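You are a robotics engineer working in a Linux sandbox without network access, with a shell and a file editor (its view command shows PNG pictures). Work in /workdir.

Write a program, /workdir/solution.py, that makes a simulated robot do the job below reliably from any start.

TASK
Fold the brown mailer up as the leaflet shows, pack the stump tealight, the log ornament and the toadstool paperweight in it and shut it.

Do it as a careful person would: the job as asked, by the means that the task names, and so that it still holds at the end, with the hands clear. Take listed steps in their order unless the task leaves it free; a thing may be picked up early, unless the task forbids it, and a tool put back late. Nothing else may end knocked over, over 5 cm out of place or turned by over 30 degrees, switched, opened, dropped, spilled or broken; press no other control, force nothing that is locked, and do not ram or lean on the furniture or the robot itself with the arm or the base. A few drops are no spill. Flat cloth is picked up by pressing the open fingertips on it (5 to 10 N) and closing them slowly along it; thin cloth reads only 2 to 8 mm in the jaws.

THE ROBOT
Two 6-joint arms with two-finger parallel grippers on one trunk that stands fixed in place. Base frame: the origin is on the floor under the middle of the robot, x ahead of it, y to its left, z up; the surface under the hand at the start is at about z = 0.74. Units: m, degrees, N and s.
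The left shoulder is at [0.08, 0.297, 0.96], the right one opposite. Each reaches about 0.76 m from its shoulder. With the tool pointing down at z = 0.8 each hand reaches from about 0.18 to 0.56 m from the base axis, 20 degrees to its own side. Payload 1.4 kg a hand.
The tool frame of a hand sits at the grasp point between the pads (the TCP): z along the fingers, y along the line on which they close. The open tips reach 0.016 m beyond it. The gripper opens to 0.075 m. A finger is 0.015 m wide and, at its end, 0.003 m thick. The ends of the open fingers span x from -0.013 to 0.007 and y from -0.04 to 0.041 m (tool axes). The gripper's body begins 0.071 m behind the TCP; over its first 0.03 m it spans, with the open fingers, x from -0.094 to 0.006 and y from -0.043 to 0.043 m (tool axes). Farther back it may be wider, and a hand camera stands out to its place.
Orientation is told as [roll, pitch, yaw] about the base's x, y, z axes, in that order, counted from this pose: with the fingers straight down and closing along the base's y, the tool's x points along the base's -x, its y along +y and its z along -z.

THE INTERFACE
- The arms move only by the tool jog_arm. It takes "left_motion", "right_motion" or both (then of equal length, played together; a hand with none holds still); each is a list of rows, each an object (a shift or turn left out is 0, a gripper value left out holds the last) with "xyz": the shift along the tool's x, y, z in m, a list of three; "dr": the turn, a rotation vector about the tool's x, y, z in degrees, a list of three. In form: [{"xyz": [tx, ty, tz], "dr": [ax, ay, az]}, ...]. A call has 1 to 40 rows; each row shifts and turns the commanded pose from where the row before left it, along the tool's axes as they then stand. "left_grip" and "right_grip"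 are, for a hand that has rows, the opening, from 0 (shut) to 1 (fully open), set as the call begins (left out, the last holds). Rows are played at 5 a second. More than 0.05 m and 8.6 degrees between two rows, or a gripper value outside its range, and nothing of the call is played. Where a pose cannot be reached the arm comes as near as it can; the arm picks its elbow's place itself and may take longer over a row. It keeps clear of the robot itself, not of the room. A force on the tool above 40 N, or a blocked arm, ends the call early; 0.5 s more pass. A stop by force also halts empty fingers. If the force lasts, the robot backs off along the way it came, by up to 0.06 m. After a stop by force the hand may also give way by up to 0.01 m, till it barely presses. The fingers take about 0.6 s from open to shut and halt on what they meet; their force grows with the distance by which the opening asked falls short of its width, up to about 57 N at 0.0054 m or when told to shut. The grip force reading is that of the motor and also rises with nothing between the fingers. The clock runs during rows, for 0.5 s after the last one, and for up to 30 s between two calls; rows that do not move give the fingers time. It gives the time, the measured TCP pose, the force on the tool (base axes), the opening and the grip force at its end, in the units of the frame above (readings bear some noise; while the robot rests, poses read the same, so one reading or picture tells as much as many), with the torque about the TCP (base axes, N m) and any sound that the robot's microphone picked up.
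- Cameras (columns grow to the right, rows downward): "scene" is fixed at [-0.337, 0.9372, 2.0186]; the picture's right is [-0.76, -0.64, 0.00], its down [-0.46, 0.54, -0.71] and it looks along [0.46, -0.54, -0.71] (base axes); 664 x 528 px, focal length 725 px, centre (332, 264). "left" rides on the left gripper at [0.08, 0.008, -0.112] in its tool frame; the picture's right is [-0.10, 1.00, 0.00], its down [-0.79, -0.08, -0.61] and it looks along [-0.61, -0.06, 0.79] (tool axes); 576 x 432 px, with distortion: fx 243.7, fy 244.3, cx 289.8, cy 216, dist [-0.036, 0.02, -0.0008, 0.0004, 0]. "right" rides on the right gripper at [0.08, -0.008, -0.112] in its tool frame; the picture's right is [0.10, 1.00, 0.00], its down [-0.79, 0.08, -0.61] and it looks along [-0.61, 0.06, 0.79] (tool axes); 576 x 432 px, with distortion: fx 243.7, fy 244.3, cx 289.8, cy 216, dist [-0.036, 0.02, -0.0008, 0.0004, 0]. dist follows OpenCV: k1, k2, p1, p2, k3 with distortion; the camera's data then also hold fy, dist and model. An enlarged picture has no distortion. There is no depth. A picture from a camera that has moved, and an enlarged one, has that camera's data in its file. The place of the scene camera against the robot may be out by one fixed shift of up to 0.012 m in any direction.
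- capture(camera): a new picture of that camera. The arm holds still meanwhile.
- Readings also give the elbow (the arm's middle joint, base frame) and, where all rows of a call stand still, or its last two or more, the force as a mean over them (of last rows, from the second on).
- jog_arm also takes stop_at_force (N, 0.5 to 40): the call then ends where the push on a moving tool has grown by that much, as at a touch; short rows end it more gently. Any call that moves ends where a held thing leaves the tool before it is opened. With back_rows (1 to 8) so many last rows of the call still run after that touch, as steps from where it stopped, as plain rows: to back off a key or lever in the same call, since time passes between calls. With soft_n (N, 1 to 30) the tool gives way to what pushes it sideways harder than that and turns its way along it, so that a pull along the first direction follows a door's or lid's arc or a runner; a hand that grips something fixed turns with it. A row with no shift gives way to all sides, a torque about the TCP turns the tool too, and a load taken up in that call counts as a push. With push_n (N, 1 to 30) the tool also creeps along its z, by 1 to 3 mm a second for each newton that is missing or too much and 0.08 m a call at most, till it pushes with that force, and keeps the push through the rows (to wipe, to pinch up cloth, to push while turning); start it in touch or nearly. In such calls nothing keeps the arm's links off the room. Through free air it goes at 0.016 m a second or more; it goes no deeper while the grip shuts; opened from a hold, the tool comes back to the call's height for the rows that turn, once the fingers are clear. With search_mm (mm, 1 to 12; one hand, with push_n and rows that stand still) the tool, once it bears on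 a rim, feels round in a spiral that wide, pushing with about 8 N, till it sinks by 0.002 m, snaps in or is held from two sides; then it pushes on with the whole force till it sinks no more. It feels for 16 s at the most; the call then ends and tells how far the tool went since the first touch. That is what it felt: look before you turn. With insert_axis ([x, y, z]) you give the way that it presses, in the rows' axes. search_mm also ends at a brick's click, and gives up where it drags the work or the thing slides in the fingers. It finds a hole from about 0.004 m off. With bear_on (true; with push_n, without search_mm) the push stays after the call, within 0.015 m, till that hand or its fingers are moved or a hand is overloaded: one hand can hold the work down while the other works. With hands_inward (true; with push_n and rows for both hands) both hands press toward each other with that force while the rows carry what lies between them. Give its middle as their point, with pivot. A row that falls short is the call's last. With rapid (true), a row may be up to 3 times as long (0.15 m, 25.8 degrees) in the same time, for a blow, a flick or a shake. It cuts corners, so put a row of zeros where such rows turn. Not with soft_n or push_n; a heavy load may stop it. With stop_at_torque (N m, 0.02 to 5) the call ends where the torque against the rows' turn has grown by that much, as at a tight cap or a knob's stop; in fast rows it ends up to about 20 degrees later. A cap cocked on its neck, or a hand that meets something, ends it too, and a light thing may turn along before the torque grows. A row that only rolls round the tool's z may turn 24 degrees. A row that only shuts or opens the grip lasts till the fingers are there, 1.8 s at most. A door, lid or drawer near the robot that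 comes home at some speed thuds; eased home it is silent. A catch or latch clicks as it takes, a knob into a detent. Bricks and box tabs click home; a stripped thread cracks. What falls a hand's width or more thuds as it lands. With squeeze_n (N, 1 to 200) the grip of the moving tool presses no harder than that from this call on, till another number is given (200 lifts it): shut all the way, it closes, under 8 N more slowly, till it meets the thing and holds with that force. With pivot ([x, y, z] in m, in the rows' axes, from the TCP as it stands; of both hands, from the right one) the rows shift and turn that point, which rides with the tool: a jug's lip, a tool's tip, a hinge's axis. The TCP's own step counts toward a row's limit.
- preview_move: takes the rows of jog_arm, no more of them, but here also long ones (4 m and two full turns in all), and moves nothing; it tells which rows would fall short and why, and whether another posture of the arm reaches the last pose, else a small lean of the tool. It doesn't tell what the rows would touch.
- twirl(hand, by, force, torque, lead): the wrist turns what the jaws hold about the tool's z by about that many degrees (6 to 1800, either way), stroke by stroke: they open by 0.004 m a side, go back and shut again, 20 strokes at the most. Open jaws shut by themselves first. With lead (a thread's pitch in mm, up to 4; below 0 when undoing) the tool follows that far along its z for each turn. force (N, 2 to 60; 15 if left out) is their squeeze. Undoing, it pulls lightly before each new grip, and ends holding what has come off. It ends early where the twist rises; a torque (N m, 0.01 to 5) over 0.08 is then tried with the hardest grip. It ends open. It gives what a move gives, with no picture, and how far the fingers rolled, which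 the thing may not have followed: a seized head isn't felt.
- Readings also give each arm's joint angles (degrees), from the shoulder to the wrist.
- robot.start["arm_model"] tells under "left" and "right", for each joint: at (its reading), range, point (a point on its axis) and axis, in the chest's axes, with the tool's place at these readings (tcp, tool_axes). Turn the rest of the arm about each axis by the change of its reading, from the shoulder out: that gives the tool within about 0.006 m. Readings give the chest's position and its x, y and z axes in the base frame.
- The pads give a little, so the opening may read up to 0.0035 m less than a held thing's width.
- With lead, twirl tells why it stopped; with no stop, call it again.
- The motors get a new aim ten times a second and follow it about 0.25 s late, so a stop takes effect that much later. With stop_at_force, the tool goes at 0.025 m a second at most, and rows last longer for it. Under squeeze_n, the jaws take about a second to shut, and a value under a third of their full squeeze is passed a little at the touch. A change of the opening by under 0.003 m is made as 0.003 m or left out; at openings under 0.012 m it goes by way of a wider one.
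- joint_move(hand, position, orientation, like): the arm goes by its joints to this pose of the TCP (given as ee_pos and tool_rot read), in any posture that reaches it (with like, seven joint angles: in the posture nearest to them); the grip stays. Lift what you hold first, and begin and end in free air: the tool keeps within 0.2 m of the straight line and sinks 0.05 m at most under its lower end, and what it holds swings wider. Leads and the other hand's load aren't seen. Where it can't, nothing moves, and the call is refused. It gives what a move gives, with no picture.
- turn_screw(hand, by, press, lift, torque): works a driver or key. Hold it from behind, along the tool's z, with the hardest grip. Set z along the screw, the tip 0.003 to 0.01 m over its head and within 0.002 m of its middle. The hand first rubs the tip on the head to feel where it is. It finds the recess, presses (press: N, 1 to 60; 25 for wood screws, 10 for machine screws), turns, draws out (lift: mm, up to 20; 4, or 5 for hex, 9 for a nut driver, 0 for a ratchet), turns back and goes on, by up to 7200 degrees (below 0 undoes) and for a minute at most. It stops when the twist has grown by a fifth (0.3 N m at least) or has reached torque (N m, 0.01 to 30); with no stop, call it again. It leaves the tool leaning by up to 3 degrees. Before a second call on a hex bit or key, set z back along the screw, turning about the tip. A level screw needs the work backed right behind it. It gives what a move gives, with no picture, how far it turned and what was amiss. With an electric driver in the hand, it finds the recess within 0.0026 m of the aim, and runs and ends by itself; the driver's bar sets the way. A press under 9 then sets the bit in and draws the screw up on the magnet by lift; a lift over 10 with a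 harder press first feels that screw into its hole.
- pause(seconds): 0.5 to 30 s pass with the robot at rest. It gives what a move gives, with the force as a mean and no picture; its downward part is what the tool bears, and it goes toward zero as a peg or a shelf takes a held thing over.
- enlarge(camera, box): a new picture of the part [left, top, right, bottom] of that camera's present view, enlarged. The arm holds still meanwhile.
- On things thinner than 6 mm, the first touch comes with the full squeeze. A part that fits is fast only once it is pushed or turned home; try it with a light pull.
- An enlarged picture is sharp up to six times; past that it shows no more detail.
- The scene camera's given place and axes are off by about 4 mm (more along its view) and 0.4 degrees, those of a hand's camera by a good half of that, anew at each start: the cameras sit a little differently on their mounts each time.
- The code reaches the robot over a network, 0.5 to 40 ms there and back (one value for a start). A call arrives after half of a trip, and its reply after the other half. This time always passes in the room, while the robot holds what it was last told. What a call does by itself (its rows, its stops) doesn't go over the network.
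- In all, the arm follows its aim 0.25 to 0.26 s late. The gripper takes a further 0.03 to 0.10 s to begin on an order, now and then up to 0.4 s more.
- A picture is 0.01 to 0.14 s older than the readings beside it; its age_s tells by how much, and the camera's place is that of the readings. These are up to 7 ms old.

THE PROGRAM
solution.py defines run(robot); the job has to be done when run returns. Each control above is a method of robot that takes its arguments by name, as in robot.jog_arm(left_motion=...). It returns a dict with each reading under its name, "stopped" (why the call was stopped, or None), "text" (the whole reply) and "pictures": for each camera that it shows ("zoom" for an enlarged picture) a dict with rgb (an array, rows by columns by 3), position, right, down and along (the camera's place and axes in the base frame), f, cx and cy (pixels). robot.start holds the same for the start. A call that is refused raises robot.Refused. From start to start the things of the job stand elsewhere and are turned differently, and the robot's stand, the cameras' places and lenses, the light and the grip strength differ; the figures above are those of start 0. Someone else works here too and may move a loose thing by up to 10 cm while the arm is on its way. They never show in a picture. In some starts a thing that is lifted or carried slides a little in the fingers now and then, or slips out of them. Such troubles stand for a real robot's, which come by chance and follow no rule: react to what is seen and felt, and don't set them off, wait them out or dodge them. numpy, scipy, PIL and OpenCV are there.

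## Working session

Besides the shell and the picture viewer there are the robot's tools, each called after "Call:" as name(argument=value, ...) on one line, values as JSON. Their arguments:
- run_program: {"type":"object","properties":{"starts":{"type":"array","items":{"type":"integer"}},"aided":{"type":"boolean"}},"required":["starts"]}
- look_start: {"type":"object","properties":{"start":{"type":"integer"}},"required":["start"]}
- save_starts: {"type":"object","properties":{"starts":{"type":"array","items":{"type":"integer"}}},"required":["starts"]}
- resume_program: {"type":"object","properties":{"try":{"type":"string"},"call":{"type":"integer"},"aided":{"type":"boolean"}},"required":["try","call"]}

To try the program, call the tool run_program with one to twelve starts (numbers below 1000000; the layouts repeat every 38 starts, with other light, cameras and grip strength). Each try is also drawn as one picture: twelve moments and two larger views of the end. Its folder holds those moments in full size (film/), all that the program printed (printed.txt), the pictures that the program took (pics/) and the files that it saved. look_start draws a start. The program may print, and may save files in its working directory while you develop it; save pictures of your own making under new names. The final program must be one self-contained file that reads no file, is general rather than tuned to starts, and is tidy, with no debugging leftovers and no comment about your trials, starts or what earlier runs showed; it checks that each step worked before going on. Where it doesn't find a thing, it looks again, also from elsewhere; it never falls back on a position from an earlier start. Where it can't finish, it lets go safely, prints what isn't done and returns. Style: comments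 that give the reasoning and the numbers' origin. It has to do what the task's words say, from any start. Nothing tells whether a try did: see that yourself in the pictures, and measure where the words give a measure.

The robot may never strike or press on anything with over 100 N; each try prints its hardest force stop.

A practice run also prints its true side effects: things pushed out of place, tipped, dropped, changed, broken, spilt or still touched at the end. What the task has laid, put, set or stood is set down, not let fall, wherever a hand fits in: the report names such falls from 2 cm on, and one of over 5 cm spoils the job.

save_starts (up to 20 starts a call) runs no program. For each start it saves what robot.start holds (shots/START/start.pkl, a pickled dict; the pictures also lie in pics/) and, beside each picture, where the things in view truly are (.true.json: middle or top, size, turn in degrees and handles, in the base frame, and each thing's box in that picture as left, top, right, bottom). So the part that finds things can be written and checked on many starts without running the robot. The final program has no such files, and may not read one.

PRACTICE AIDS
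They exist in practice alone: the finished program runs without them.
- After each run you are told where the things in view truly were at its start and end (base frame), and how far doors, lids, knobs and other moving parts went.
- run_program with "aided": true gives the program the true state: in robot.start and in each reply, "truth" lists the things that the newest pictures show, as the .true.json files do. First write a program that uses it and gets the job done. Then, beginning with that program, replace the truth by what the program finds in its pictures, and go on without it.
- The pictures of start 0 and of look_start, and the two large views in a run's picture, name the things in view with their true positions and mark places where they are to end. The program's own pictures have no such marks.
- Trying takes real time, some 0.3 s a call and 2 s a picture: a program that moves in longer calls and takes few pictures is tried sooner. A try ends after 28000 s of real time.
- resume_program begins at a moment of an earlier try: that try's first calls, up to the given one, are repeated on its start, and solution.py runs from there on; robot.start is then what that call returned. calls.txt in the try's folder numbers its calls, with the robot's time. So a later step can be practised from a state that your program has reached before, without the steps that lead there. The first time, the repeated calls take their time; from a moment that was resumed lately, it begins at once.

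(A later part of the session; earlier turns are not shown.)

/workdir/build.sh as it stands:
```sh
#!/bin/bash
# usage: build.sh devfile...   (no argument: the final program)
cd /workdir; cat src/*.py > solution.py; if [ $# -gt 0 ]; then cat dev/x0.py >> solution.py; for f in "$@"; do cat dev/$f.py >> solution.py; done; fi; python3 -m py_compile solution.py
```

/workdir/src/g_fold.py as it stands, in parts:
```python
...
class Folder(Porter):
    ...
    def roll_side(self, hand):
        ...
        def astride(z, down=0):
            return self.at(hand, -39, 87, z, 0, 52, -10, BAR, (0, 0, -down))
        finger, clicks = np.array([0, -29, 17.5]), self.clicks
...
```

```bash
cd /workdir && cat src/d_motion.py src/e_watch.py
```

```text
# ---------------------------------------------------------------------- motion

class Failed(Exception):
    """A step that could not be done."""


class Missed(Exception):
    """An attempt that went wrong on the way: a move was stopped, or the fingers are empty."""


# Degrees by which each joint gives way to 1 N m, servo and structure together.
GIVE = np.array([.7, .75, .7, 4.3, 4.5, 5.5])
# Points of the hand in the tool frame. The tips touch a surface about 2 mm before their nominal 16.
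TIP = np.array([0., 0., 18.])


def lifted(pose, height):
    return pose[0] + height * UP, pose[1]


def pressing(hand, pose, point, force):
    """The command under which the soft arm stands at pose while this point of the tool exerts force."""
    p, R = pose
    solution = joints(hand, p, R)
    if solution is None:
        return pose
    contact = p + R @ point
    for give, pivot, axis in list(zip(GIVE, *solution[1:]))[::-1]:
        Q = turn(axis * give * (axis @ cross(contact - pivot, force)) / 1000)
        p, R = pivot + Q @ (p - pivot), Q @ R
    return p, R


class Rig:
    """The robot, commanded in true poses."""

    def __init__(self, robot):
        self.robot, self.reply = robot, robot.start
        self.belief = Belief()
        self.scene0 = robot.start.get('pictures', {}).get('scene')
        self.rng = np.random.default_rng(0)
        self.command = {hand: tool_reading(self.reply, hand) for hand in HANDS}    # the robot keeps this between calls
        self.goal = {hand: self.pose(hand) for hand in HANDS}
        self.trim = {hand: np.zeros(3) for hand in HANDS}
        self.clicks = 0

    def pose(self, hand):
        return self.belief.true_pose(hand, *tool_reading(self.reply, hand))

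    def force(self, hand):
        return np.array(self.reply.get(hand + '_mean force', self.reply[hand + '_contact_force']))

    def opening(self, hand):
        return self.reply[hand + '_width'] * 1000

    def move(self, paths, step=40, swing=8, grip=None, rest=0, **options):
        """Take the hands through their lists of poses, in step with each other. step and swing are the
        mm and degrees of a row, which lasts 0.2 s; grip gives openings in mm."""
        grip = grip or {}
        hands = [hand for hand in HANDS if hand in paths or hand in grip]
        dense = {hand: [self.goal[hand]] for hand in hands}
        for k in range(max([len(path) for path in paths.values()], default=0)):
            legs = {hand: (dense[hand][-1], paths[hand][k] if k < len(paths.get(hand, ())) else dense[hand][-1])
                    for hand in hands}
            count = max(max(np.linalg.norm(b[0] - a[0]) / step, np.linalg.norm(turn_vector(a[1].T @ b[1])) / swing)
                        for a, b in legs.values())
            count = max(1, int(np.ceil(count - .01)))
            for hand, (a, b) in legs.items():
                dense[hand] += [blend(a, b, (i + 1) / count) for i in range(count)]
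        rows = {}
        for hand in hands:
            rows[hand] = self.rows(hand, dense[hand], hand in paths) + [{'xyz': [0, 0, 0]}] * rest
            rows[hand] = rows[hand] or [{'xyz': [0, 0, 0]}]
        for first in range(0, len(rows[hands[0]]), 40):
            call = {hand + '_motion': rows[hand][first:first + 40] for hand in hands}
            call.update({hand + '_grip': width / 75 for hand, width in grip.items()})
            self.reply = self.robot.jog_arm(**call, **options)
            self.clicks += self.reply['text'].partition('heard:')[2].count('click')
            if self.reply['stopped'] or 'out of reach' in self.reply['text']:
                self.settle()
                raise Missed

    def rows(self, hand, poses, moving):
        """Rows through the poses after the first. What the belief has changed since the last call,
        and with it the reading that belongs to the first pose, is spread over them."""
        if not moving:
            return [{'xyz': [0, 0, 0]}] * (len(poses) - 1)
        readings = [self.belief.read_pose(hand, p + self.trim[hand], R) for p, R in poses]
        p, R = self.command[hand]
        shift, twist = p - readings[0][0], turn_vector(R @ readings[0][1].T)
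        rows = []
        for k, (q, Q) in enumerate(readings[1:], 1):
            left = max(0, 1 - k / min(len(poses) - 1, 6))
            q, Q = q + left * shift, turn(left * twist) @ Q
            move, spin = R.T @ (q - p), turn_vector(R.T @ Q)
            # A row may not exceed 50 mm or 8.6 degrees; what is cut off goes into the next.
            move, spin = move * min(1, 49 / (np.linalg.norm(move) + 1e-9)), spin * min(1, 8.55 / (np.linalg.norm(spin) + 1e-9))
            rows.append({'xyz': (move / 1000).tolist(), 'dr': spin.tolist()})
            p, R = p + R @ move, R @ turn(spin)
        self.command[hand], self.goal[hand] = (p, R), poses[-1]
        return rows

    def settle(self):
        """Command both hands to where they stand. That takes their loads off, and after a stop it is
        the only way to know the commanded poses again, from which all rows count."""
        for hand in HANDS:
            self.command[hand], self.goal[hand] = tool_reading(self.reply, hand), self.pose(hand)
            self.relax(hand)
            with suppress(self.robot.Refused):
                self.reply = self.robot.joint_move(hand=hand, position=list(self.reply[hand + '_ee_pos']),
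                                                   orientation=list(self.reply[hand + '_tool_rot']))

    def steer(self, hand, pose, tip, force, tolerance=3., reach=30., tries=2, others=None, **options):
        """Bring a point of the tool to its place in pose while it exerts about this force. Friction in
        the joints and the creases leaves it up to 25 mm behind; it then aims that much farther, up to
        reach. Returns by how much it still misses."""
        (W, _), mirror = self.bench(), np.array([1, SIDE[hand], 1])
        tip, command = mirror * tip, pressing(hand, pose, mirror * tip, W @ (mirror * force))
        paths = {hand: [command], **(others or {})}
        for attempt in range(tries + 1):
            self.move(paths, **options)
            p, R = self.pose(hand)
            miss = pose[0] + pose[1] @ tip - p - R @ tip
            if np.linalg.norm(miss) < tolerance or attempt == tries:
                return np.linalg.norm(miss)
            self.trim[hand] = (self.trim[hand] + miss).clip(-reach, reach)
            paths, options = {hand: [command]}, {}

    def pinch(self, hand, squeeze, least, most, rest=5):
        """Shut the fingers and make sure, by their opening in mm, that they hold what they should."""
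        self.move({}, grip={hand: 0}, rest=rest, squeeze_n=squeeze)
        if not least < self.opening(hand) < most:
            raise Missed

    def relax(self, *hands):
        """Drop what steer has added, over the first rows of the next move."""
        for hand in hands:
            self.trim[hand] = np.zeros(3)

    def look(self, camera, box=None):
        if box is None:
            picture = self.robot.capture(camera=camera)['pictures'][camera]
        else:
            picture = self.robot.enlarge(camera=camera, box=box)['pictures']['zoom']
        return View(camera, picture, self.reply)

    def scene_box(self, centre, radius):
        """The part of the scene picture that holds a ball around centre."""
        view = View('scene', self.scene0, self.reply)
        c, R, _ = self.belief.camera(view, self.belief.x)
        local = (centre - c) @ R
        half = np.minimum(view.focal[0] * radius / local[2] * np.array([view.width / view.height, 1]), view.centre)
        middle = np.clip(view.pixels(local), half, 2 * view.centre - half)
        return [int(k) for k in (*(middle - half), *(middle + half))]

    def observe(self, view, jitter=1., need=.45):
        """Update the belief from a view, if that bears out enough of the outline. Returns that share."""
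        belief = self.belief
        belief.reset(belief.at['jitter'], 0, jitter * np.array([.3, .3, .3, .07, .07, .07]) * (.2 if view.name == 'scene' else 1))
        x = lock_on(belief, view, belief.x.copy(), self.rng)
        fit = fit_outline(belief, view, x, (10, 7, 5, 4, 3, 3))
        if fit is None:
            return 0
        x, P, outline, support = fit
        share = np.mean(support > .2)
        self.last_fit = outline, support, belief.x.copy(), x
        if share >= need:
            belief.x, belief.P = x, P
        return share

    def place(self, point, R=None):
        """A point, or a pose, of the mailer's frame in the base frame."""
        M, origin = self.belief.frame()
        point = M @ np.asarray(point, float) + origin
        return point if R is None else (point, M @ R)

    def bench(self):
        """The mailer's frame, turned by quarters to lie nearest to the base frame."""
        M, origin = self.belief.frame()
        return M @ rz(-90 * round(self.belief.x[self.belief.at['mailer']][2] / 90)), origin

    def at(self, hand, ahead, out, z, yaw=0, lean=0, roll=0, tip=TIP, force=None):
        """A pose at the mailer, told alike for both hands: ahead is away from the robot and out toward
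        the hand's own side. yaw turns the fins inward, roll swings the tips inward. tip is the point of
        the tool that goes to the place, its y outward; force (ahead, out, up) is what it exerts there."""
        W, origin = self.bench()
        mirror = np.array([1, SIDE[hand], 1])
        R = W @ attitude(-SIDE[hand] * yaw, lean, -SIDE[hand] * roll)
        pose = origin + W @ (mirror * (ahead, out, z)) - R @ (mirror * tip), R
        return pose if force is None else pressing(hand, pose, mirror * tip, W @ (mirror * force))

    def spot(self, hand, tip=TIP):
        """Where a point of the tool is, as (ahead, out, z)."""
        (W, origin), (p, R) = self.bench(), self.pose(hand)
        mirror = np.array([1, SIDE[hand], 1])
        return mirror * (W.T @ (p + R @ (mirror * tip) - origin))


# --------------------------------------------------------------------- looking

# Hand poses as (x, y to the hand's own side, height, inward yaw, lean, inward roll).
# Round the blank, in attitudes like those of the work, to measure the arms' errors:
CALIBRATION = ((-40, 160, 130, 45, 0, 0), (30, 160, 70, 95, 0, -20), (-20, 140, 60, 80, 25, 15),
               (-50, 140, 70, 30, 25, -25), (-40, 90, 70, -15, 10, 25), (10, 130, 60, 5, -5, -5))
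# High over the table's sides. Between them, these show it all to the hands' cameras and the scene camera:
LOOKOUTS = ((300, 400, 210, 20, 0, 0), (380, 340, 240, -25, 20, 0), (420, 270, 240, 25, 35, 0), (330, 290, 230, 70, 10, 0))


class Watcher(Rig):
    """The robot with what it has seen of the table, the mailer and the three things."""

    def __init__(self, robot):
        super().__init__(robot)
        self.hues, self.things = {}, {}
        self.table = self.rear = None

    @property
    def mailer(self):
        return self.belief.x[self.belief.at['mailer']].copy()

    def angle(self, crease):
        return self.belief.x[self.belief.index(crease)]

    def expect(self, angles, spread=6):
        """Tell the belief how a move should have left these creases."""
        for crease, angle in angles.items():
            self.belief.reset(self.belief.index(crease), angle, spread)

    def both_to(self, x, y, z, yaw, lean, roll, origin=(0, 0)):
        self.move({hand: [(np.r_[origin, TABLE] + (x, y * side, z), attitude(-yaw * side, lean, -roll * side))]
                   for hand, side in SIDE.items()}, grip={hand: 0 for hand in HANDS})

    def sight(self, view):
        return Sight(self.belief, view, self.hues[view.name], self.table)

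    def calibrate(self):
        """Find the blank and measure the arms' errors on it."""
        for lookout in LOOKOUTS:
            self.belief = belief = Belief()
            self.both_to(*lookout)
            view = self.look('scene')
            (x, y, yaw), share = find_blank(belief, view)
            if share < .4:
                continue
            belief.reset(belief.at['mailer'], (x, y, wrap(yaw + 90) - 90), [12, 12, 2])
            self.observe(view)
            close = self.look('scene', self.scene_box(self.place((0, 70, 0)), 230))
            self.observe(close)
            hues = {'scene': [card_hue(belief, close)], 'left': [], 'right': []}
            origin = self.place((0, 50, 0))[:2].clip((390, -40), (420, 50))
            for pose in CALIBRATION:
                self.both_to(*pose, origin)
                for hand in HANDS:
                    view = self.look(hand)
                    if self.observe(view) >= .45:
                        hues[hand].append(card_hue(belief, view))
            if all(len(hues[hand]) >= 4 for hand in HANDS):
                self.hues = {camera: np.median(values) for camera, values in hues.items()}
                return
        raise Failed('find the flat mailer')

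    def explore(self):
        """Map the table and find the three things."""
        views = []
        for lookout in LOOKOUTS[::-1]:
            self.both_to(*lookout)
            views += [self.look(camera) for camera in ('scene', *HANDS)]
        self.table, self.rear = map_table([self.sight(view) for view in views], self.mailer)
        self.note_things(views)
        for name in SHAPES:
            if name not in self.things and not self.search(name):
                raise Failed('find the ' + name)

    def note_things(self, views):
        """Take each thing's place from the view that shows it best. Returns the names of those seen."""
        outlines, best = card_outlines(self.mailer, self.belief.angles()), {}
        for view in views:
            for name, (quality, place) in find_things(self.sight(view), outlines).items():
                if quality > best.get(name, 0):
                    best[name], self.things[name] = quality, place
        return list(best)

    def search(self, name):
        """Look for a thing all over the table. False if it is nowhere."""
        for lookout in LOOKOUTS:
            self.both_to(*lookout)
            if name in self.note_things([self.look(camera) for camera in ('scene', *HANDS)]):
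                return True
        return False

    def measure(self, *doubtful, hands=HANDS):
        """Update the mailer's place and creases from the scene camera and these hands' cameras. The
        doubtful creases may stand anyhow; those in a tuple have turned alike. Returns the views."""
        belief = self.belief
        views = [self.look('scene', self.scene_box(self.place((0, 40, 40)), 260))] + [self.look(hand) for hand in hands]
        sights = [self.sight(view) for view in views]
        areas = [sight.scale(self.place((0, 0, 0))) ** 2 for sight in sights]
        terms = np.eye(len(belief.x))
        slides = terms[belief.at['mailer']] * [[1], [1], [.5]]
        groups = [[belief.index(crease) for crease in np.atleast_1d(group)] for group in doubtful]

        def cover(x):
            outlines = card_outlines(x[belief.at['mailer']], belief.angles(x))
            surprise = abs(x - belief.x)[belief.at['creases']].sum()
            return sum(sight.cover(outlines) * area for sight, area in zip(sights, areas)) - 3 * surprise      # mm2

        x = climb(cover, belief.x, slides)
        for group in groups:
            least = -36 if 'ear' in CREASES[group[0] - belief.at['creases'].start] else 0
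            x = max([x] + [np.where(terms[group].any(0), angle, x) for angle in range(least, 109, 9)], key=cover)
        x = climb(cover, x, np.r_[slides, [terms[group].sum(0) for group in groups] or slides[:0]])
        belief.reset(belief.at['mailer'], x[belief.at['mailer']], [4, 4, 1.5])
        for crease, angle in belief.angles().items():
            if abs(angle) > 3:          # a crease that was bent has some 20 degrees of play
                belief.loosen(belief.index(crease), 1.5)
        for group in groups:
            belief.reset(group, x[group], 4)
        for view in views:
            self.observe(view, need=.3)
        return views
```

```bash
cd /workdir && cat src/f_porter.py src/h_job.py dev/x0.py
```

```text
# ------------------------------------------------------------- carrying things

OTHER = {'left': 'right', 'right': 'left'}
GRIP = np.array([-3., 0., 10.])         # the middle of the pads' ends, in the tool frame
WIDTH = {LOG: 21, STUMP: 47, TOADSTOOL: 45}
OPENING = {LOG: 45, STUMP: 75, TOADSTOOL: 72}


def low_pose(spot, R, opening):
    """The hand round a thing at spot (x, y), its lowest corner just clear of the table."""
    drop = -((block(-7, 5, -opening / 2, opening / 2, TIP[2], TIP[2]) - GRIP) @ R[2]).min()
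    return np.r_[spot[:2], TABLE + 1 + drop] - R @ GRIP, R


def slot(name):
    """Where a thing goes in the box and how the hand stands there: (ahead, out, yaw, lean).

    The log lies across the middle and the round ones beside it, 8 mm from it and from the wings.
    The fingers widen toward the hand, so they close along the box on the log, which goes in first,
    and across it on the others. The lean keeps their fins off the lid and the log."""
    return (2, 0, 0, 30) if name == LOG else (1, 44, 90, 18)


class Porter(Watcher):

    def __init__(self, robot):
        super().__init__(robot)
        self.hand_for = {}
        self.taken = None

    def share_out(self):
        """Each hand gets the round thing nearer to it, the log goes to the hand on its side."""
        right, left = sorted((STUMP, TOADSTOOL), key=lambda name: self.things[name][1])
        self.hand_for = {LOG: 'left' if self.things[LOG][1] > 0 else 'right', left: 'left', right: 'right'}

    def inside_table(self, spot):
        return cv2.pointPolygonTest(self.table[:, :2].astype(np.float32), (float(spot[0]), float(spot[1])), True)

    def rear_at(self, y):
        return np.interp(y, GRID[0, :, 1], self.rear)

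    def obstacles(self, handled):
        """Points on all that a hand must keep off: standing card, the other things, the leaflet, which
        leans back by over 30 degrees, and whatever stands beside the table."""
        card = card_points(self.mailer, self.belief.angles())
        heights = range(0, 170, 20)
        foot = np.c_[self.rear, GRID[0, :, 1], np.full(len(self.rear), TABLE)][::3]
        sides = self.table[abs(self.table[:, 1]) > 480]
        return cKDTree(np.concatenate(
            [card[card[:, 2] > TABLE + 10]] + [laid(SHAPES[name], place) for name, place in self.things.items() if name != handled]
            + [foot + (.55 * z, 0, z) for z in heights] + [sides + z * UP for z in heights[3:]]))

    @staticmethod
    def room(hand, poses, points, obstacles=None):
        """The least of what these poses leave to the joints' limits, the chest and the obstacles, less
        a reserve of 5 degrees, 30 mm and 10 mm, and 10 at the most."""
        least = 10
        for p, R in poses:
            least = min(least, joint_margin(hand, p, R) - 5, off_chest(points @ R.T + p) - 30)
            if obstacles is not None and least > -5:
                least = min(least, obstacles.query(points @ R.T + p, distance_upper_bound=20)[0].min() - 10)
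        return least

    def packing(self, name, place, obstacles=None):
        """The best grip from which the thing at place can go to its slot as it is held: (room, tool axes)."""
        hand, (*_, yaw, lean) = self.hand_for[name], slot(name)
        points, options = hand_points(OPENING[name]), []
        for way in (place[2], place[2] + 180) if name == LOG else range(0, 360, 15):
            pose = low_pose(place, attitude(way, lean), OPENING[name])
            room = self.room(hand, (pose, lifted(pose, 70)), points, obstacles)
            options.append((room - abs(wrap(way + yaw * SIDE[hand] / 2)) / 60, room, pose[1]))
        return max(options, key=lambda option: option[0])[1:]

    def parking(self, name, zone):
        """A grip and the nearest spot outside the zone from where the thing can be packed: (tool axes, spot, turn)."""
        hand, place, opening = self.hand_for[name], self.things[name], OPENING[name]
        points, obstacles, grips = hand_points(opening), self.obstacles(name), []
        for way in (place[2], place[2] + 180) if name == LOG else range(0, 360, 20):
            for lean in (15, 0, 30, -15, 45):
                for roll in (0, -8, 8, -16, 16, -24, 24) if name == LOG else (0,):
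                    pose = low_pose(place, attitude(way, lean, roll), opening)
                    room = self.room(hand, (pose, lifted(pose, 70)), points, obstacles)
                    grips.append((room - abs(lean - 15) / 12 - abs(roll) / 3 - abs(wrap(way)) / 90, room, pose))
        grips.sort(key=lambda grip: -grip[0])
        spots = np.array([(x, y * SIDE[hand]) for x in range(280, 560, 20) for y in range(180, 500, 20)], float)
        others = np.array([other[:2] for key, other in self.things.items() if key != name])
        spots = spots[(zone.query(spots)[0] > 68) & (cKDTree(others).query(spots)[0] > 95)]
        spots = [spot for spot in spots if self.inside_table(spot) > 50 and spot[0] < self.rear_at(spot[1]) - 60]
        # Near is good, and so is the middle of the arm's reach.
        spots.sort(key=lambda spot: np.linalg.norm(spot - place[:2]) + np.linalg.norm(spot - (400, 330 * SIDE[hand])))
        for spot in spots:
            for spin in (0, 30, -30, 60, -60, 90, -90):
                if self.packing(name, np.r_[spot, place[2] + spin])[0] < 8:
                    continue
                for _, room, pose in grips[:10]:
                    end = low_pose(spot, rz(spin) @ pose[1], opening)
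                    way = lifted(blend(pose, end, .5), 30), end, lifted(end, 70)
                    if room > -5 and self.room(hand, way, points, obstacles) > 0:
                        return pose[1], spot, spin
        raise Failed('find room for the ' + name)

    def travel(self, hand, pose, **options):
        """Through free air to a pose over the table, turning the way that the wrist allows."""
        start = lifted(self.goal[hand], max(0, TABLE + 110 - self.goal[hand][0][2]))
        end = lifted(pose, max(0, TABLE + 110 - pose[0][2]))
        middle = blend(start, end, .5)
        if joint_margin(hand, *middle) < 5:
            middle = (middle[0] + (380, 300 * SIDE[hand], TABLE + 130)) / 2, attitude(0, 15)
        self.move({hand: [start, middle, end, pose]}, **options)

    def take(self, name, choose_grip):
        """Grip a thing with the tool axes that choose_grip gives for its latest place. It may have been
        moved, so the hand looks again from right above it. Returns the thing's foot in the tool frame."""
        hand = self.hand_for[name]
        for _ in range(5):
            before = self.things[name]
            self.travel(hand, lifted(low_pose(before, choose_grip(), OPENING[name]), 65), grip={hand: OPENING[name]})
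            if name not in self.note_things([self.look(hand)]):
                raise Missed
            if np.linalg.norm(self.things[name][:2] - before[:2]) < 20:
                break
        place = self.things[name]
        R = self.goal[hand][1]
        if name == LOG:
            R = rz(wrap(2 * (place[2] - before[2])) / 2) @ R
        pose = low_pose(place, R, OPENING[name])
        self.steer(hand, lifted(pose, 24), GRIP, (0, 0, 0), 2, reach=8, step=20)
        self.steer(hand, pose, GRIP, (0, 0, 0), 2.5, reach=8, tries=1, step=10)
        self.pinch(hand, 15, WIDTH[name] - 7, WIDTH[name] + 7, rest=7)
        p, R = self.pose(hand)
        foot = R.T @ (np.r_[place[:2], TABLE] - p) * (1, 0, 1)
        self.taken = foot, np.r_[place[:2], TABLE], R
        return foot

    def still_holding(self, name):
        if abs(self.opening(self.hand_for[name]) - WIDTH[name]) > 7:
            raise Missed

    def set_down(self, name, foot, spot, R, opening):
        """Lower the held thing till its foot is at spot, let go and rise."""
        hand, pose = self.hand_for[name], (spot - R @ foot, R)
        self.steer(hand, lifted(pose, 6), foot, (0, 0, 0), 2, reach=8, step=12)
        self.still_holding(name)
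        self.move({hand: [lifted(pose, -1.5)]}, step=4)
        self.move({}, grip={hand: opening}, rest=3)
        self.taken = None
        self.relax(hand)
        self.move({hand: [lifted(pose, 25), lifted(pose, 85)]}, step=25)

    def put_back(self, name):
        """Return a thing that is still in the hand to where it was taken from."""
        taken, self.taken, hand = self.taken, None, self.hand_for[name]
        if taken is not None:
            self.still_holding(name)
            foot, spot, R = taken
            ahead, out, z = self.spot(hand, foot)
            height = max(z, 80 if max(abs(ahead), abs(out)) < 130 else 25)
            self.move({hand: [lifted(self.goal[hand], height - z), (spot + height * UP - R @ foot, R)]}, step=25)
            self.set_down(name, *taken, OPENING[name])

    def park(self, name, zone):
        """Carry a thing out of the zone, just high enough to pass over what is in between."""
        hand, plan = self.hand_for[name], []

        def choose_grip():
            plan[:] = self.parking(name, zone)
            return plan[0]
        foot = self.take(name, choose_grip)
        (_, spot, spin), start, pose = plan, self.things[name], self.goal[hand]
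        others = cKDTree([other[:2] for key, other in self.things.items() if key != name])
        height = 12 if others.query(np.linspace(start[:2], spot, 20))[0].min() > 85 else 30
        R = rz(spin) @ pose[1]
        self.move({hand: [lifted(pose, height)]}, step=12)
        self.move({hand: [(np.r_[spot, TABLE + height] - R @ foot, R)]}, step=30)
        self.set_down(name, foot, np.r_[spot, TABLE], R, OPENING[name])
        self.things[name] = np.r_[spot, start[2] + spin]

    def pack(self, name):
        """Carry a thing round the wing and over the side wall to its slot."""
        hand, (ahead, out, yaw, lean) = self.hand_for[name], slot(name)
        foot = self.take(name, lambda: self.packing(name, self.things[name], self.obstacles(name))[1])
        tip = foot * (1, SIDE[hand], 1)
        pose, beside = self.goal[hand], self.at(hand, -12, 185, 80, yaw, lean, 0, tip)
        way = [lifted(pose, 30), blend(lifted(pose, 30), beside, .5), beside]
        if joint_margin(hand, *way[1]) < 5:
            way[1] = way[1][0], attitude(0, lean)
        self.move({hand: way[:1]}, step=15)
        self.relax(hand)
        self.move({hand: way[1:]}, step=30)
        self.still_holding(name)
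        self.move({hand: [self.at(hand, -8, out, 78, yaw, lean, 0, tip)]}, step=25)
        self.steer(hand, self.at(hand, ahead, out, 30, yaw, lean, 0, tip), foot, (0, 0, 0), 2, reach=8, step=15)
        p, R = self.at(hand, ahead, out, CARD, yaw, lean, 0, tip)
        self.set_down(name, foot, p + R @ foot, R, WIDTH[name] + 9)
        del self.things[name]
        self.look(hand)
        self.move({hand: [self.at(hand, -15, out, 100, yaw, lean), self.at(hand, -25, 180, 120, yaw, lean)]})


# --------------------------------------------------------------------- the job

EAR_IN = 65


class Job(Folder):
    """The steps in the leaflet's order, each checked in pictures and tried again if need be."""

    def survey(self, *doubtful):
        with suppress(Missed):
            self.stand_by()
        self.note_things(self.measure(*doubtful))

    def achieve(self, what, action, done, doubtful=(), station=None, tries=4):
        for attempt in range(tries):
            if station is not None:
                self.bring(station)
            try:
                action(attempt)
            except Missed:
                self.withdraw()
            self.survey(*doubtful)
            if done():
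                return
        raise Failed(what)

    def plan_stations(self):
        """Where the mailer is worked on. The arms bend a crease well only if it runs ahead between
        them, so the lid first lies to the side that is nearer, and then away from the robot."""
        self.lid_hand = 'left' if self.mailer[2] > -90 else 'right'
        self.front_hand, side = OTHER[self.lid_hand], SIDE[self.lid_hand]
        edge = min(x for x in range(100, 600, 5) if self.inside_table((x, 0)) > 0)
        foot = self.rear_at(np.arange(-100, 101, 5)).min()
        # A side flap reaches 220 mm from the middle, and the base 93 mm.
        self.first = np.array([max(min(390, foot - 235), edge + 95, 350), -35 * side, 90 * side - 90.])
        self.second = np.array([max(420, edge + 85), 0, -90.])

    def zone(self, station):
        """Points of the table that the card and the low hands will still pass over."""
        places = list(self.route(station))
        lanes = [(self.second, y) for y in range(-270, 271, 30)]
        if station is self.first:
            places += list(np.linspace(self.first, self.second, 12))
            lanes += [(self.first, y * SIDE[self.lid_hand]) for y in range(-240, 331, 30)]
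        angles = {} if station is self.first else self.belief.angles()
        card = np.concatenate([card_points(place, angles)[::3] for place in places])
        hands = [place[:2] + (x, y) for place, y in lanes for x in (-45, 0, 45)]
        return cKDTree(np.r_[card[card[:, 2] < TABLE + 30, :2], hands])

    def handle(self, name, action):
        """Do something with a thing. If that goes wrong, get clear and look for it again."""
        try:
            action()
        except Missed:
            with suppress(Missed):
                self.put_back(name)
            self.withdraw()
            if not self.search(name):
                raise Failed('find the ' + name)

    def clear_way(self, station):
        zone = self.zone(station)
        for _ in range(10):
            gaps = {name: zone.query(place[:2])[0] for name, place in self.things.items()}
            in_way = [name for name in gaps if gaps[name] < 50]
            if not in_way:
                return
            name = max(in_way, key=lambda name: abs(self.things[name][1]))
            self.handle(name, lambda: self.park(name, zone))
            self.survey()
        raise Failed('clear the table for the folding')

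    def bring(self, station, slack=(35, 35, 10)):
        """Have the mailer at its station, with the things out of the way."""
        for _ in range(7):
            self.clear_way(station)
            if (abs(self.mailer - station) < slack).all():
                return
            try:
                if self.angle('back') < 30:
                    self.slide_blank(station)
                elif self.angle('front') > 55 and self.angle('lid') < 15:
                    self.shift_box(station)
                else:
                    return
            except Missed:
                self.withdraw()
            self.survey()
        raise Failed('move the mailer to where both arms reach it')

    def put_in(self, name):
        for _ in range(6):
            self.bring(self.second)
            if self.packing(name, self.things[name], self.obstacles(name))[0] < 0:
                self.handle(name, lambda: self.park(name, self.zone(self.second)))
            else:
                self.handle(name, lambda: self.pack(name))
            self.survey()
            if name not in self.things:
                return
        raise Failed('pack the ' + name)

    def set_up(self):
        self.settle()
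        self.calibrate()
        self.explore()
        self.share_out()
        self.plan_stations()
        self.survey()
        self.bring(self.first, (15, 20, 5))

    def walls(self):
        angle = self.angle
        self.achieve('start the front and back walls', self.start_walls, lambda: angle('front') > 12 and angle('back') > 6,
                     (('base', 'back'), 'base', 'front'), self.first)
        self.achieve('fold the back wall up', self.back_wall, lambda: angle('back') > 65, ('back', 'back ear+', 'back ear-'), self.first)
        self.achieve('fold the front wall up', self.front_wall, lambda: angle('front') > 65, ('front', 'front ear+', 'front ear-'))
        self.bring(self.second, (20, 20, 5))

    def all_ears(self):
        for hand in HANDS:
            ears = 'back ear' + END[hand], 'front ear' + END[hand]
            self.achieve('fold the ears in', partial(self.ears, hand), lambda: min(map(self.angle, ears)) > EAR_IN,
                         (*ears, 'front', 'back'), self.second)

    def outer_walls(self):
        for hand in HANDS:
            side = 'outer' + END[hand], 'inner' + END[hand]
            self.achieve('fold the outer walls up', partial(self.raise_side, hand), lambda: self.angle(side[0]) > 22, side, self.second, 6)

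    def inner_walls(self):
        for hand in HANDS[::-1]:
            side = 'outer' + END[hand], 'top' + END[hand], 'inner' + END[hand]
            clicks = self.clicks
            self.achieve('roll the inner walls down', partial(self.lock_side, hand),
                         lambda: self.clicks > clicks and self.angle(side[0]) > 80, side[:1], self.second)

    def contents(self):
        for name in SHAPES:
            self.put_in(name)

    def wings(self):
        for hand in HANDS[::-1]:
            wing = 'wing' + END[hand]
            self.achieve('fold the wings in', partial(self.wing, hand), lambda: self.angle(wing) > 78, (wing,), self.second)

    def lid(self):
        self.achieve('shut the lid', self.shut, lambda: self.angle('lid') > 84, ('lid', 'tuck'), self.second)

    STEPS = ('set_up', 'walls', 'all_ears', 'outer_walls', 'inner_walls', 'contents', 'wings', 'lid')


def run(robot):
    job = Job(robot)
    try:
        for step in job.STEPS:
            getattr(job, step)()
    except Failed as failure:
        job.withdraw()
        print('Not done: could not', failure)


# ---- development helpers
import builtins, pickle, time, sys, traceback
np.set_printoptions(precision=1, suppress=True, linewidth=200)
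_log = open('log.txt', 'w')
_states = open('states.pkl', 'wb') if _log.name == 'log.txt' else None
def log(*a): builtins.print(*a, file=_log, flush=True)
TN = {'front wall': 'front', 'back wall': 'back', 'lid': 'lid', 'tuck flap': 'tuck'}
for _a, _e in (('right', '+'), ('left', '-')):
    TN.update({_a + ' front ear': 'front ear' + _e, _a + ' back ear': 'back ear' + _e, _a + ' outer wall': 'outer' + _e, _a + ' wall top': 'top' + _e, _a + ' inner wall': 'inner' + _e, _a + ' wing': 'wing' + _e, _a + ' lid wing': 'wing' + _e})
def true_angles(r):
    d = {TN.get(t['name'][13:], t['name']): t['now'] for t in r.get('truth', []) if 'now' in t}
    m = true_mailer(r)
    return d if m is None else {**d, 'base': m[3]}
def true_mailer(r):
    for t in r.get('truth', []):
        if t['name'] == 'brown mailer': return np.array([t['centre'][0] * 1000, t['centre'][1] * 1000, t['yaw'], t['tilt']])
def true_things(r): return {t['name']: np.r_[np.array(t['centre']) * 1000, t['yaw'], t['tilt']] for t in r.get('truth', []) if t['name'] in SHAPES}
def abbr(k): return k.replace('front ear', 'fe').replace('back ear', 'be').replace('outer', 'o').replace('inner', 'i').replace('top', 't').replace('wing', 'w').replace('front', 'F').replace('back', 'B')
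def short(d, lim=1.5): return ' '.join('%s%d' % (abbr(k) + ':', round(d[k])) for k in CREASES if k in d and abs(d[k]) > lim)
def ints(a): return '-' if a is None else '(' + ','.join('%d' % round(k) for k in a) + ')'
STATE = None; UNTIL = None
class Spy:
    def __init__(s, robot): s.robot = robot; s.n = 0; s.start = s.last = robot.start; s.Refused = robot.Refused; s.angles = {}; s.things = {}
    def __getattr__(s, name):
        def call(**kw):
            r = getattr(s.robot, name)(**kw); s.n += 1; s.last = r; s.angles.update(true_angles(r)); s.things.update(true_things(r))
            odd = [l for l in r['text'].split('\n') if l and not l.startswith(('time', 'left_', 'right_', 'chest', 'stops so far', 'left joints allow', 'right joints allow'))]
            if odd and name not in ('capture', 'enlarge'): log('!! #%d' % s.n, name, len(kw.get('left_motion', kw.get('right_motion', ()))), ' | '.join(odd)[:300])
            return r
        return call
class Lab(Job):
    step = 0
    def __init__(s, robot):
        super().__init__(Spy(robot))
        if STATE: s.restore()
    def state(s):
        return pickle.dumps({**{k: v for k, v in s.__dict__.items() if k not in ('robot', 'reply', 'last_fit', 'belief')}, 'call': s.robot.n, 'belief': s.belief.__dict__, 'scene0': {**s.scene0, 'rgb': s.scene0['rgb'].shape}})
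    def mark(s, name):
        log('MARK', name, s.robot.n, '%.0fs' % s.reply['time']); open('mark_%s.pkl' % name, 'wb').write(s.state())
    def restore(s):
        import zlib, base64
        d = pickle.loads(zlib.decompress(base64.b64decode(STATE))); s.belief.__dict__.update(d.pop('belief')); s.robot.n = d.pop('call'); s.__dict__.update(d)
        s.scene0['rgb'] = np.zeros(s.scene0['rgb'], np.uint8)
    def move(s, paths, *a, **kw):
        f = sys._getframe(1)
        while f.f_code.co_name in ('steer', 'pinch', '<lambda>', 'brace'): f = f.f_back
        for h, w in paths.items():
            m = min(joint_margin(h, *p) for p in w)
            if m < 0: log('   MARGIN', f.f_code.co_name, h, round(m), [None if joints(h, *p) is None else ints(joints(h, *p)[0]) for p in w if joint_margin(h, *p) == m][:1])
        pickle.dump((s.robot.n, s.state()), _states); _states.flush()
        try: super().move(paths, *a, **kw)
        finally: s.say(f.f_code.co_name + ':%d' % s.robot.n, list(paths) or list(kw.get('grip', ())))
    def say(s, tag, hands=()):
        r = s.reply; o = ['  %.0fs' % r['time'], tag]; W, og = s.bench()
        for h in hands:
            m = np.array([1, SIDE[h], 1]); p, R = s.goal[h]
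            o += [h[0].upper(), ints(m * (W.T @ (p + R @ TIP - og))) + '>' + ints(s.spot(h)), 'F' + ints(-m * (W.T @ s.force(h))), 'w%.1f' % s.opening(h)]
        log(*o, '|', short(true_angles(r)), ints(true_mailer(r)), *[k[0] + ints(v) for k, v in true_things(r).items() if 'take' in tag or 'pack' in tag or 'park' in tag or 'set_down' in tag])
    def shot(s, u=0, v=0, z=20, radius=130):
        return s.look('scene', s.scene_box(s.place((u, v, z)), radius))
    def look(s, camera, box=None):
        v = super().look(camera, box); v.call = s.robot.n
        pickle.dump(dict(view={**{k: x for k, x in v.__dict__.items() if k not in ('warmth', 'hue')}, 'rgb': cv2.imencode('.png', v.rgb)[1]}, state=s.state(), angles=dict(s.robot.angles), things=dict(s.robot.things),
                         reply={k: x for k, x in s.robot.last.items() if k != 'pictures'}), open('view%03d.pkl' % s.robot.n, 'wb'))
        return v
    def observe(s, view, *a, **kw):
        sh = super().observe(view, *a, **kw); s.shares = getattr(s, 'shares', '')[-80:] + ' %.2f' % sh
        return sh
    def calibrate(s):
        super().calibrate(); log('CAL', s.shares, ints(s.mailer), ints(true_mailer(s.robot.start)), s.hues)
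    def plan_stations(s):
        super().plan_stations(); log('PLAN', s.first, s.second, 'foot', s.rear_at(np.arange(-300, 301, 100)), 'table y', s.table[:, 1].min(), s.table[:, 1].max(), {k[0]: (ints(v), s.hand_for[k][0], ints(s.robot.things.get(k))) for k, v in s.things.items()})
    def measure(s, *d, **kw):
        s.shares = ''; m0 = s.mailer; n = s.robot.n + 1; views = super().measure(*d, **kw); tr = s.robot.angles; a = s.belief.angles()
        log('SEE', n, s.shares, ints(s.mailer), 'moved', ints(s.mailer - m0), ' '.join('%s=%d/%s' % (abbr(k), round(a[k]), round(tr[k]) if k in tr else '?') for k in dict.fromkeys(k for g in d for k in np.atleast_1d(g))),
            '| err', short({k: v - tr[k] for k, v in a.items() if k in tr}, 5.5))
        return views
    def achieve(s, what, action, *a, **kw):
        def act(k): log('TRY', what, k, s.robot.n); action(k)
        super().achieve(what, act, *a, **kw)
    def withdraw(s): log('!! WITHDRAW', [f.name + ':%d' % f.lineno for f in traceback.extract_tb(sys.exc_info()[2])][-4:]); super().withdraw()
    def park(s, name, zone): log('PARK', name, ints(s.things[name])); super().park(name, zone)
    def pack(s, name): log('PACK', name, ints(s.things[name])); super().pack(name)
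    def search(s, name): log('!! SEARCH', name); return super().search(name)
def run(robot):
    s = Lab(robot)
    try:
        for k in range(s.step, len(s.STEPS)):
            s.step = k; s.mark(s.STEPS[k])
            if s.STEPS[k] == UNTIL: return
            getattr(s, s.STEPS[k])()
        s.shot(0, 0, 50, 120); log('DONE', s.robot.n, '%.0fs' % s.reply['time'], short(s.robot.angles))
    except Failed as e: s.withdraw(); log('FAILED', e); print('FAILED', e)
    except Exception: log('CRASH', traceback.format_exc()); print('CRASH')
```

```bash
cd /workdir && sed -i 's/return self.at(hand, -39, 87, z, 0, 52, -10, BAR, (0, 0, -down))/return self.at(hand, -39, 88, z, 0, 52, -8, BAR, (0, 0, -down))/' src/g_fold.py && cat t1.py | head -40 && ./build.sh none && timeout 500 python3 t1.py -70 700 8 2>&1 | tail -40
```

```text
exec(open('dry.py').read())
s=Dry(400,20,float(sys.argv[1]),things={LOG:(420,380,30),STUMP:(330,330,0),TOADSTOOL:(420,-350,0)},foot=float(sys.argv[2]))
s.share_out(); s.plan_stations(); print(s.first,s.second); s.survey(); s.bring(s.first,(15,20,5))
for st in s.STEPS[1:int(sys.argv[3])]:
    print('==',st,round(s.t)); getattr(s,st)()
print(s.t)
base_held:241 card 2 (r0 plate/front ear+)
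base_held:241 card 2 (l0 plate/front ear-)
== inner_walls 258
crease_top:350 card -2 (r2 plate/inner+)
crease_top:353 card -2 (r0 plate/inner+)
crease_top:353 card -2 (r0 plate/inner+)
crease_top:353 card -2 (r0 plate/inner+)
crease_top:353 card -2 (r0 plate/inner+)
crease_top:354 card -2 (r0 plate/inner+)
roll_side:364 card -2 (r1 root-/inner+)
roll_side:369 card -2 (r0 root-/front ear+)
roll_side:372 card -2 (r0 root-/front ear+)
crease_top:350 card -2 (l2 plate/inner-)
crease_top:353 card -2 (l0 plate/inner-)
crease_top:353 card -2 (l0 plate/inner-)
crease_top:353 card -2 (l0 plate/inner-)
crease_top:353 card -2 (l0 plate/inner-)
crease_top:354 card -2 (l0 plate/inner-)
roll_side:364 card -2 (l1 root+/inner-)
roll_side:369 card -2 (l0 root+/front ear-)
roll_side:372 card -2 (l0 root+/front ear-)
== contents 345
== wings 415
wing:408 card 2 (r0 plate/wing+)
wing:410 card -2 (r0 plate/wing+)
wing:408 card 2 (l0 plate/wing-)
wing:410 card -2 (l0 plate/wing-)
== lid 471
crease_tuck:444 card -2 (r0 root+/lid)
crease_tuck:446 card -1 (r0 root-/tuck)
lower_lid:458 card -2 (r0 plate/tuck)
lower_lid:459 card -2 (r0 plate/wing+)
lower_lid:461 card -2 (r1 plate/tuck)
tuck_in:481 card 3 (r0 root+/tuck)
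tuck_in:481 card -2 (r0 root+/tuck)
tuck_in:481 card -2 (r0 root+/tuck)
tuck_in:481 card -2 (r0 plate/tuck)
tuck_in:481 card -2 (r0 plate/tuck)
tuck_in:483 card -2 (r0 root-/tuck)
521.6999999999979
```

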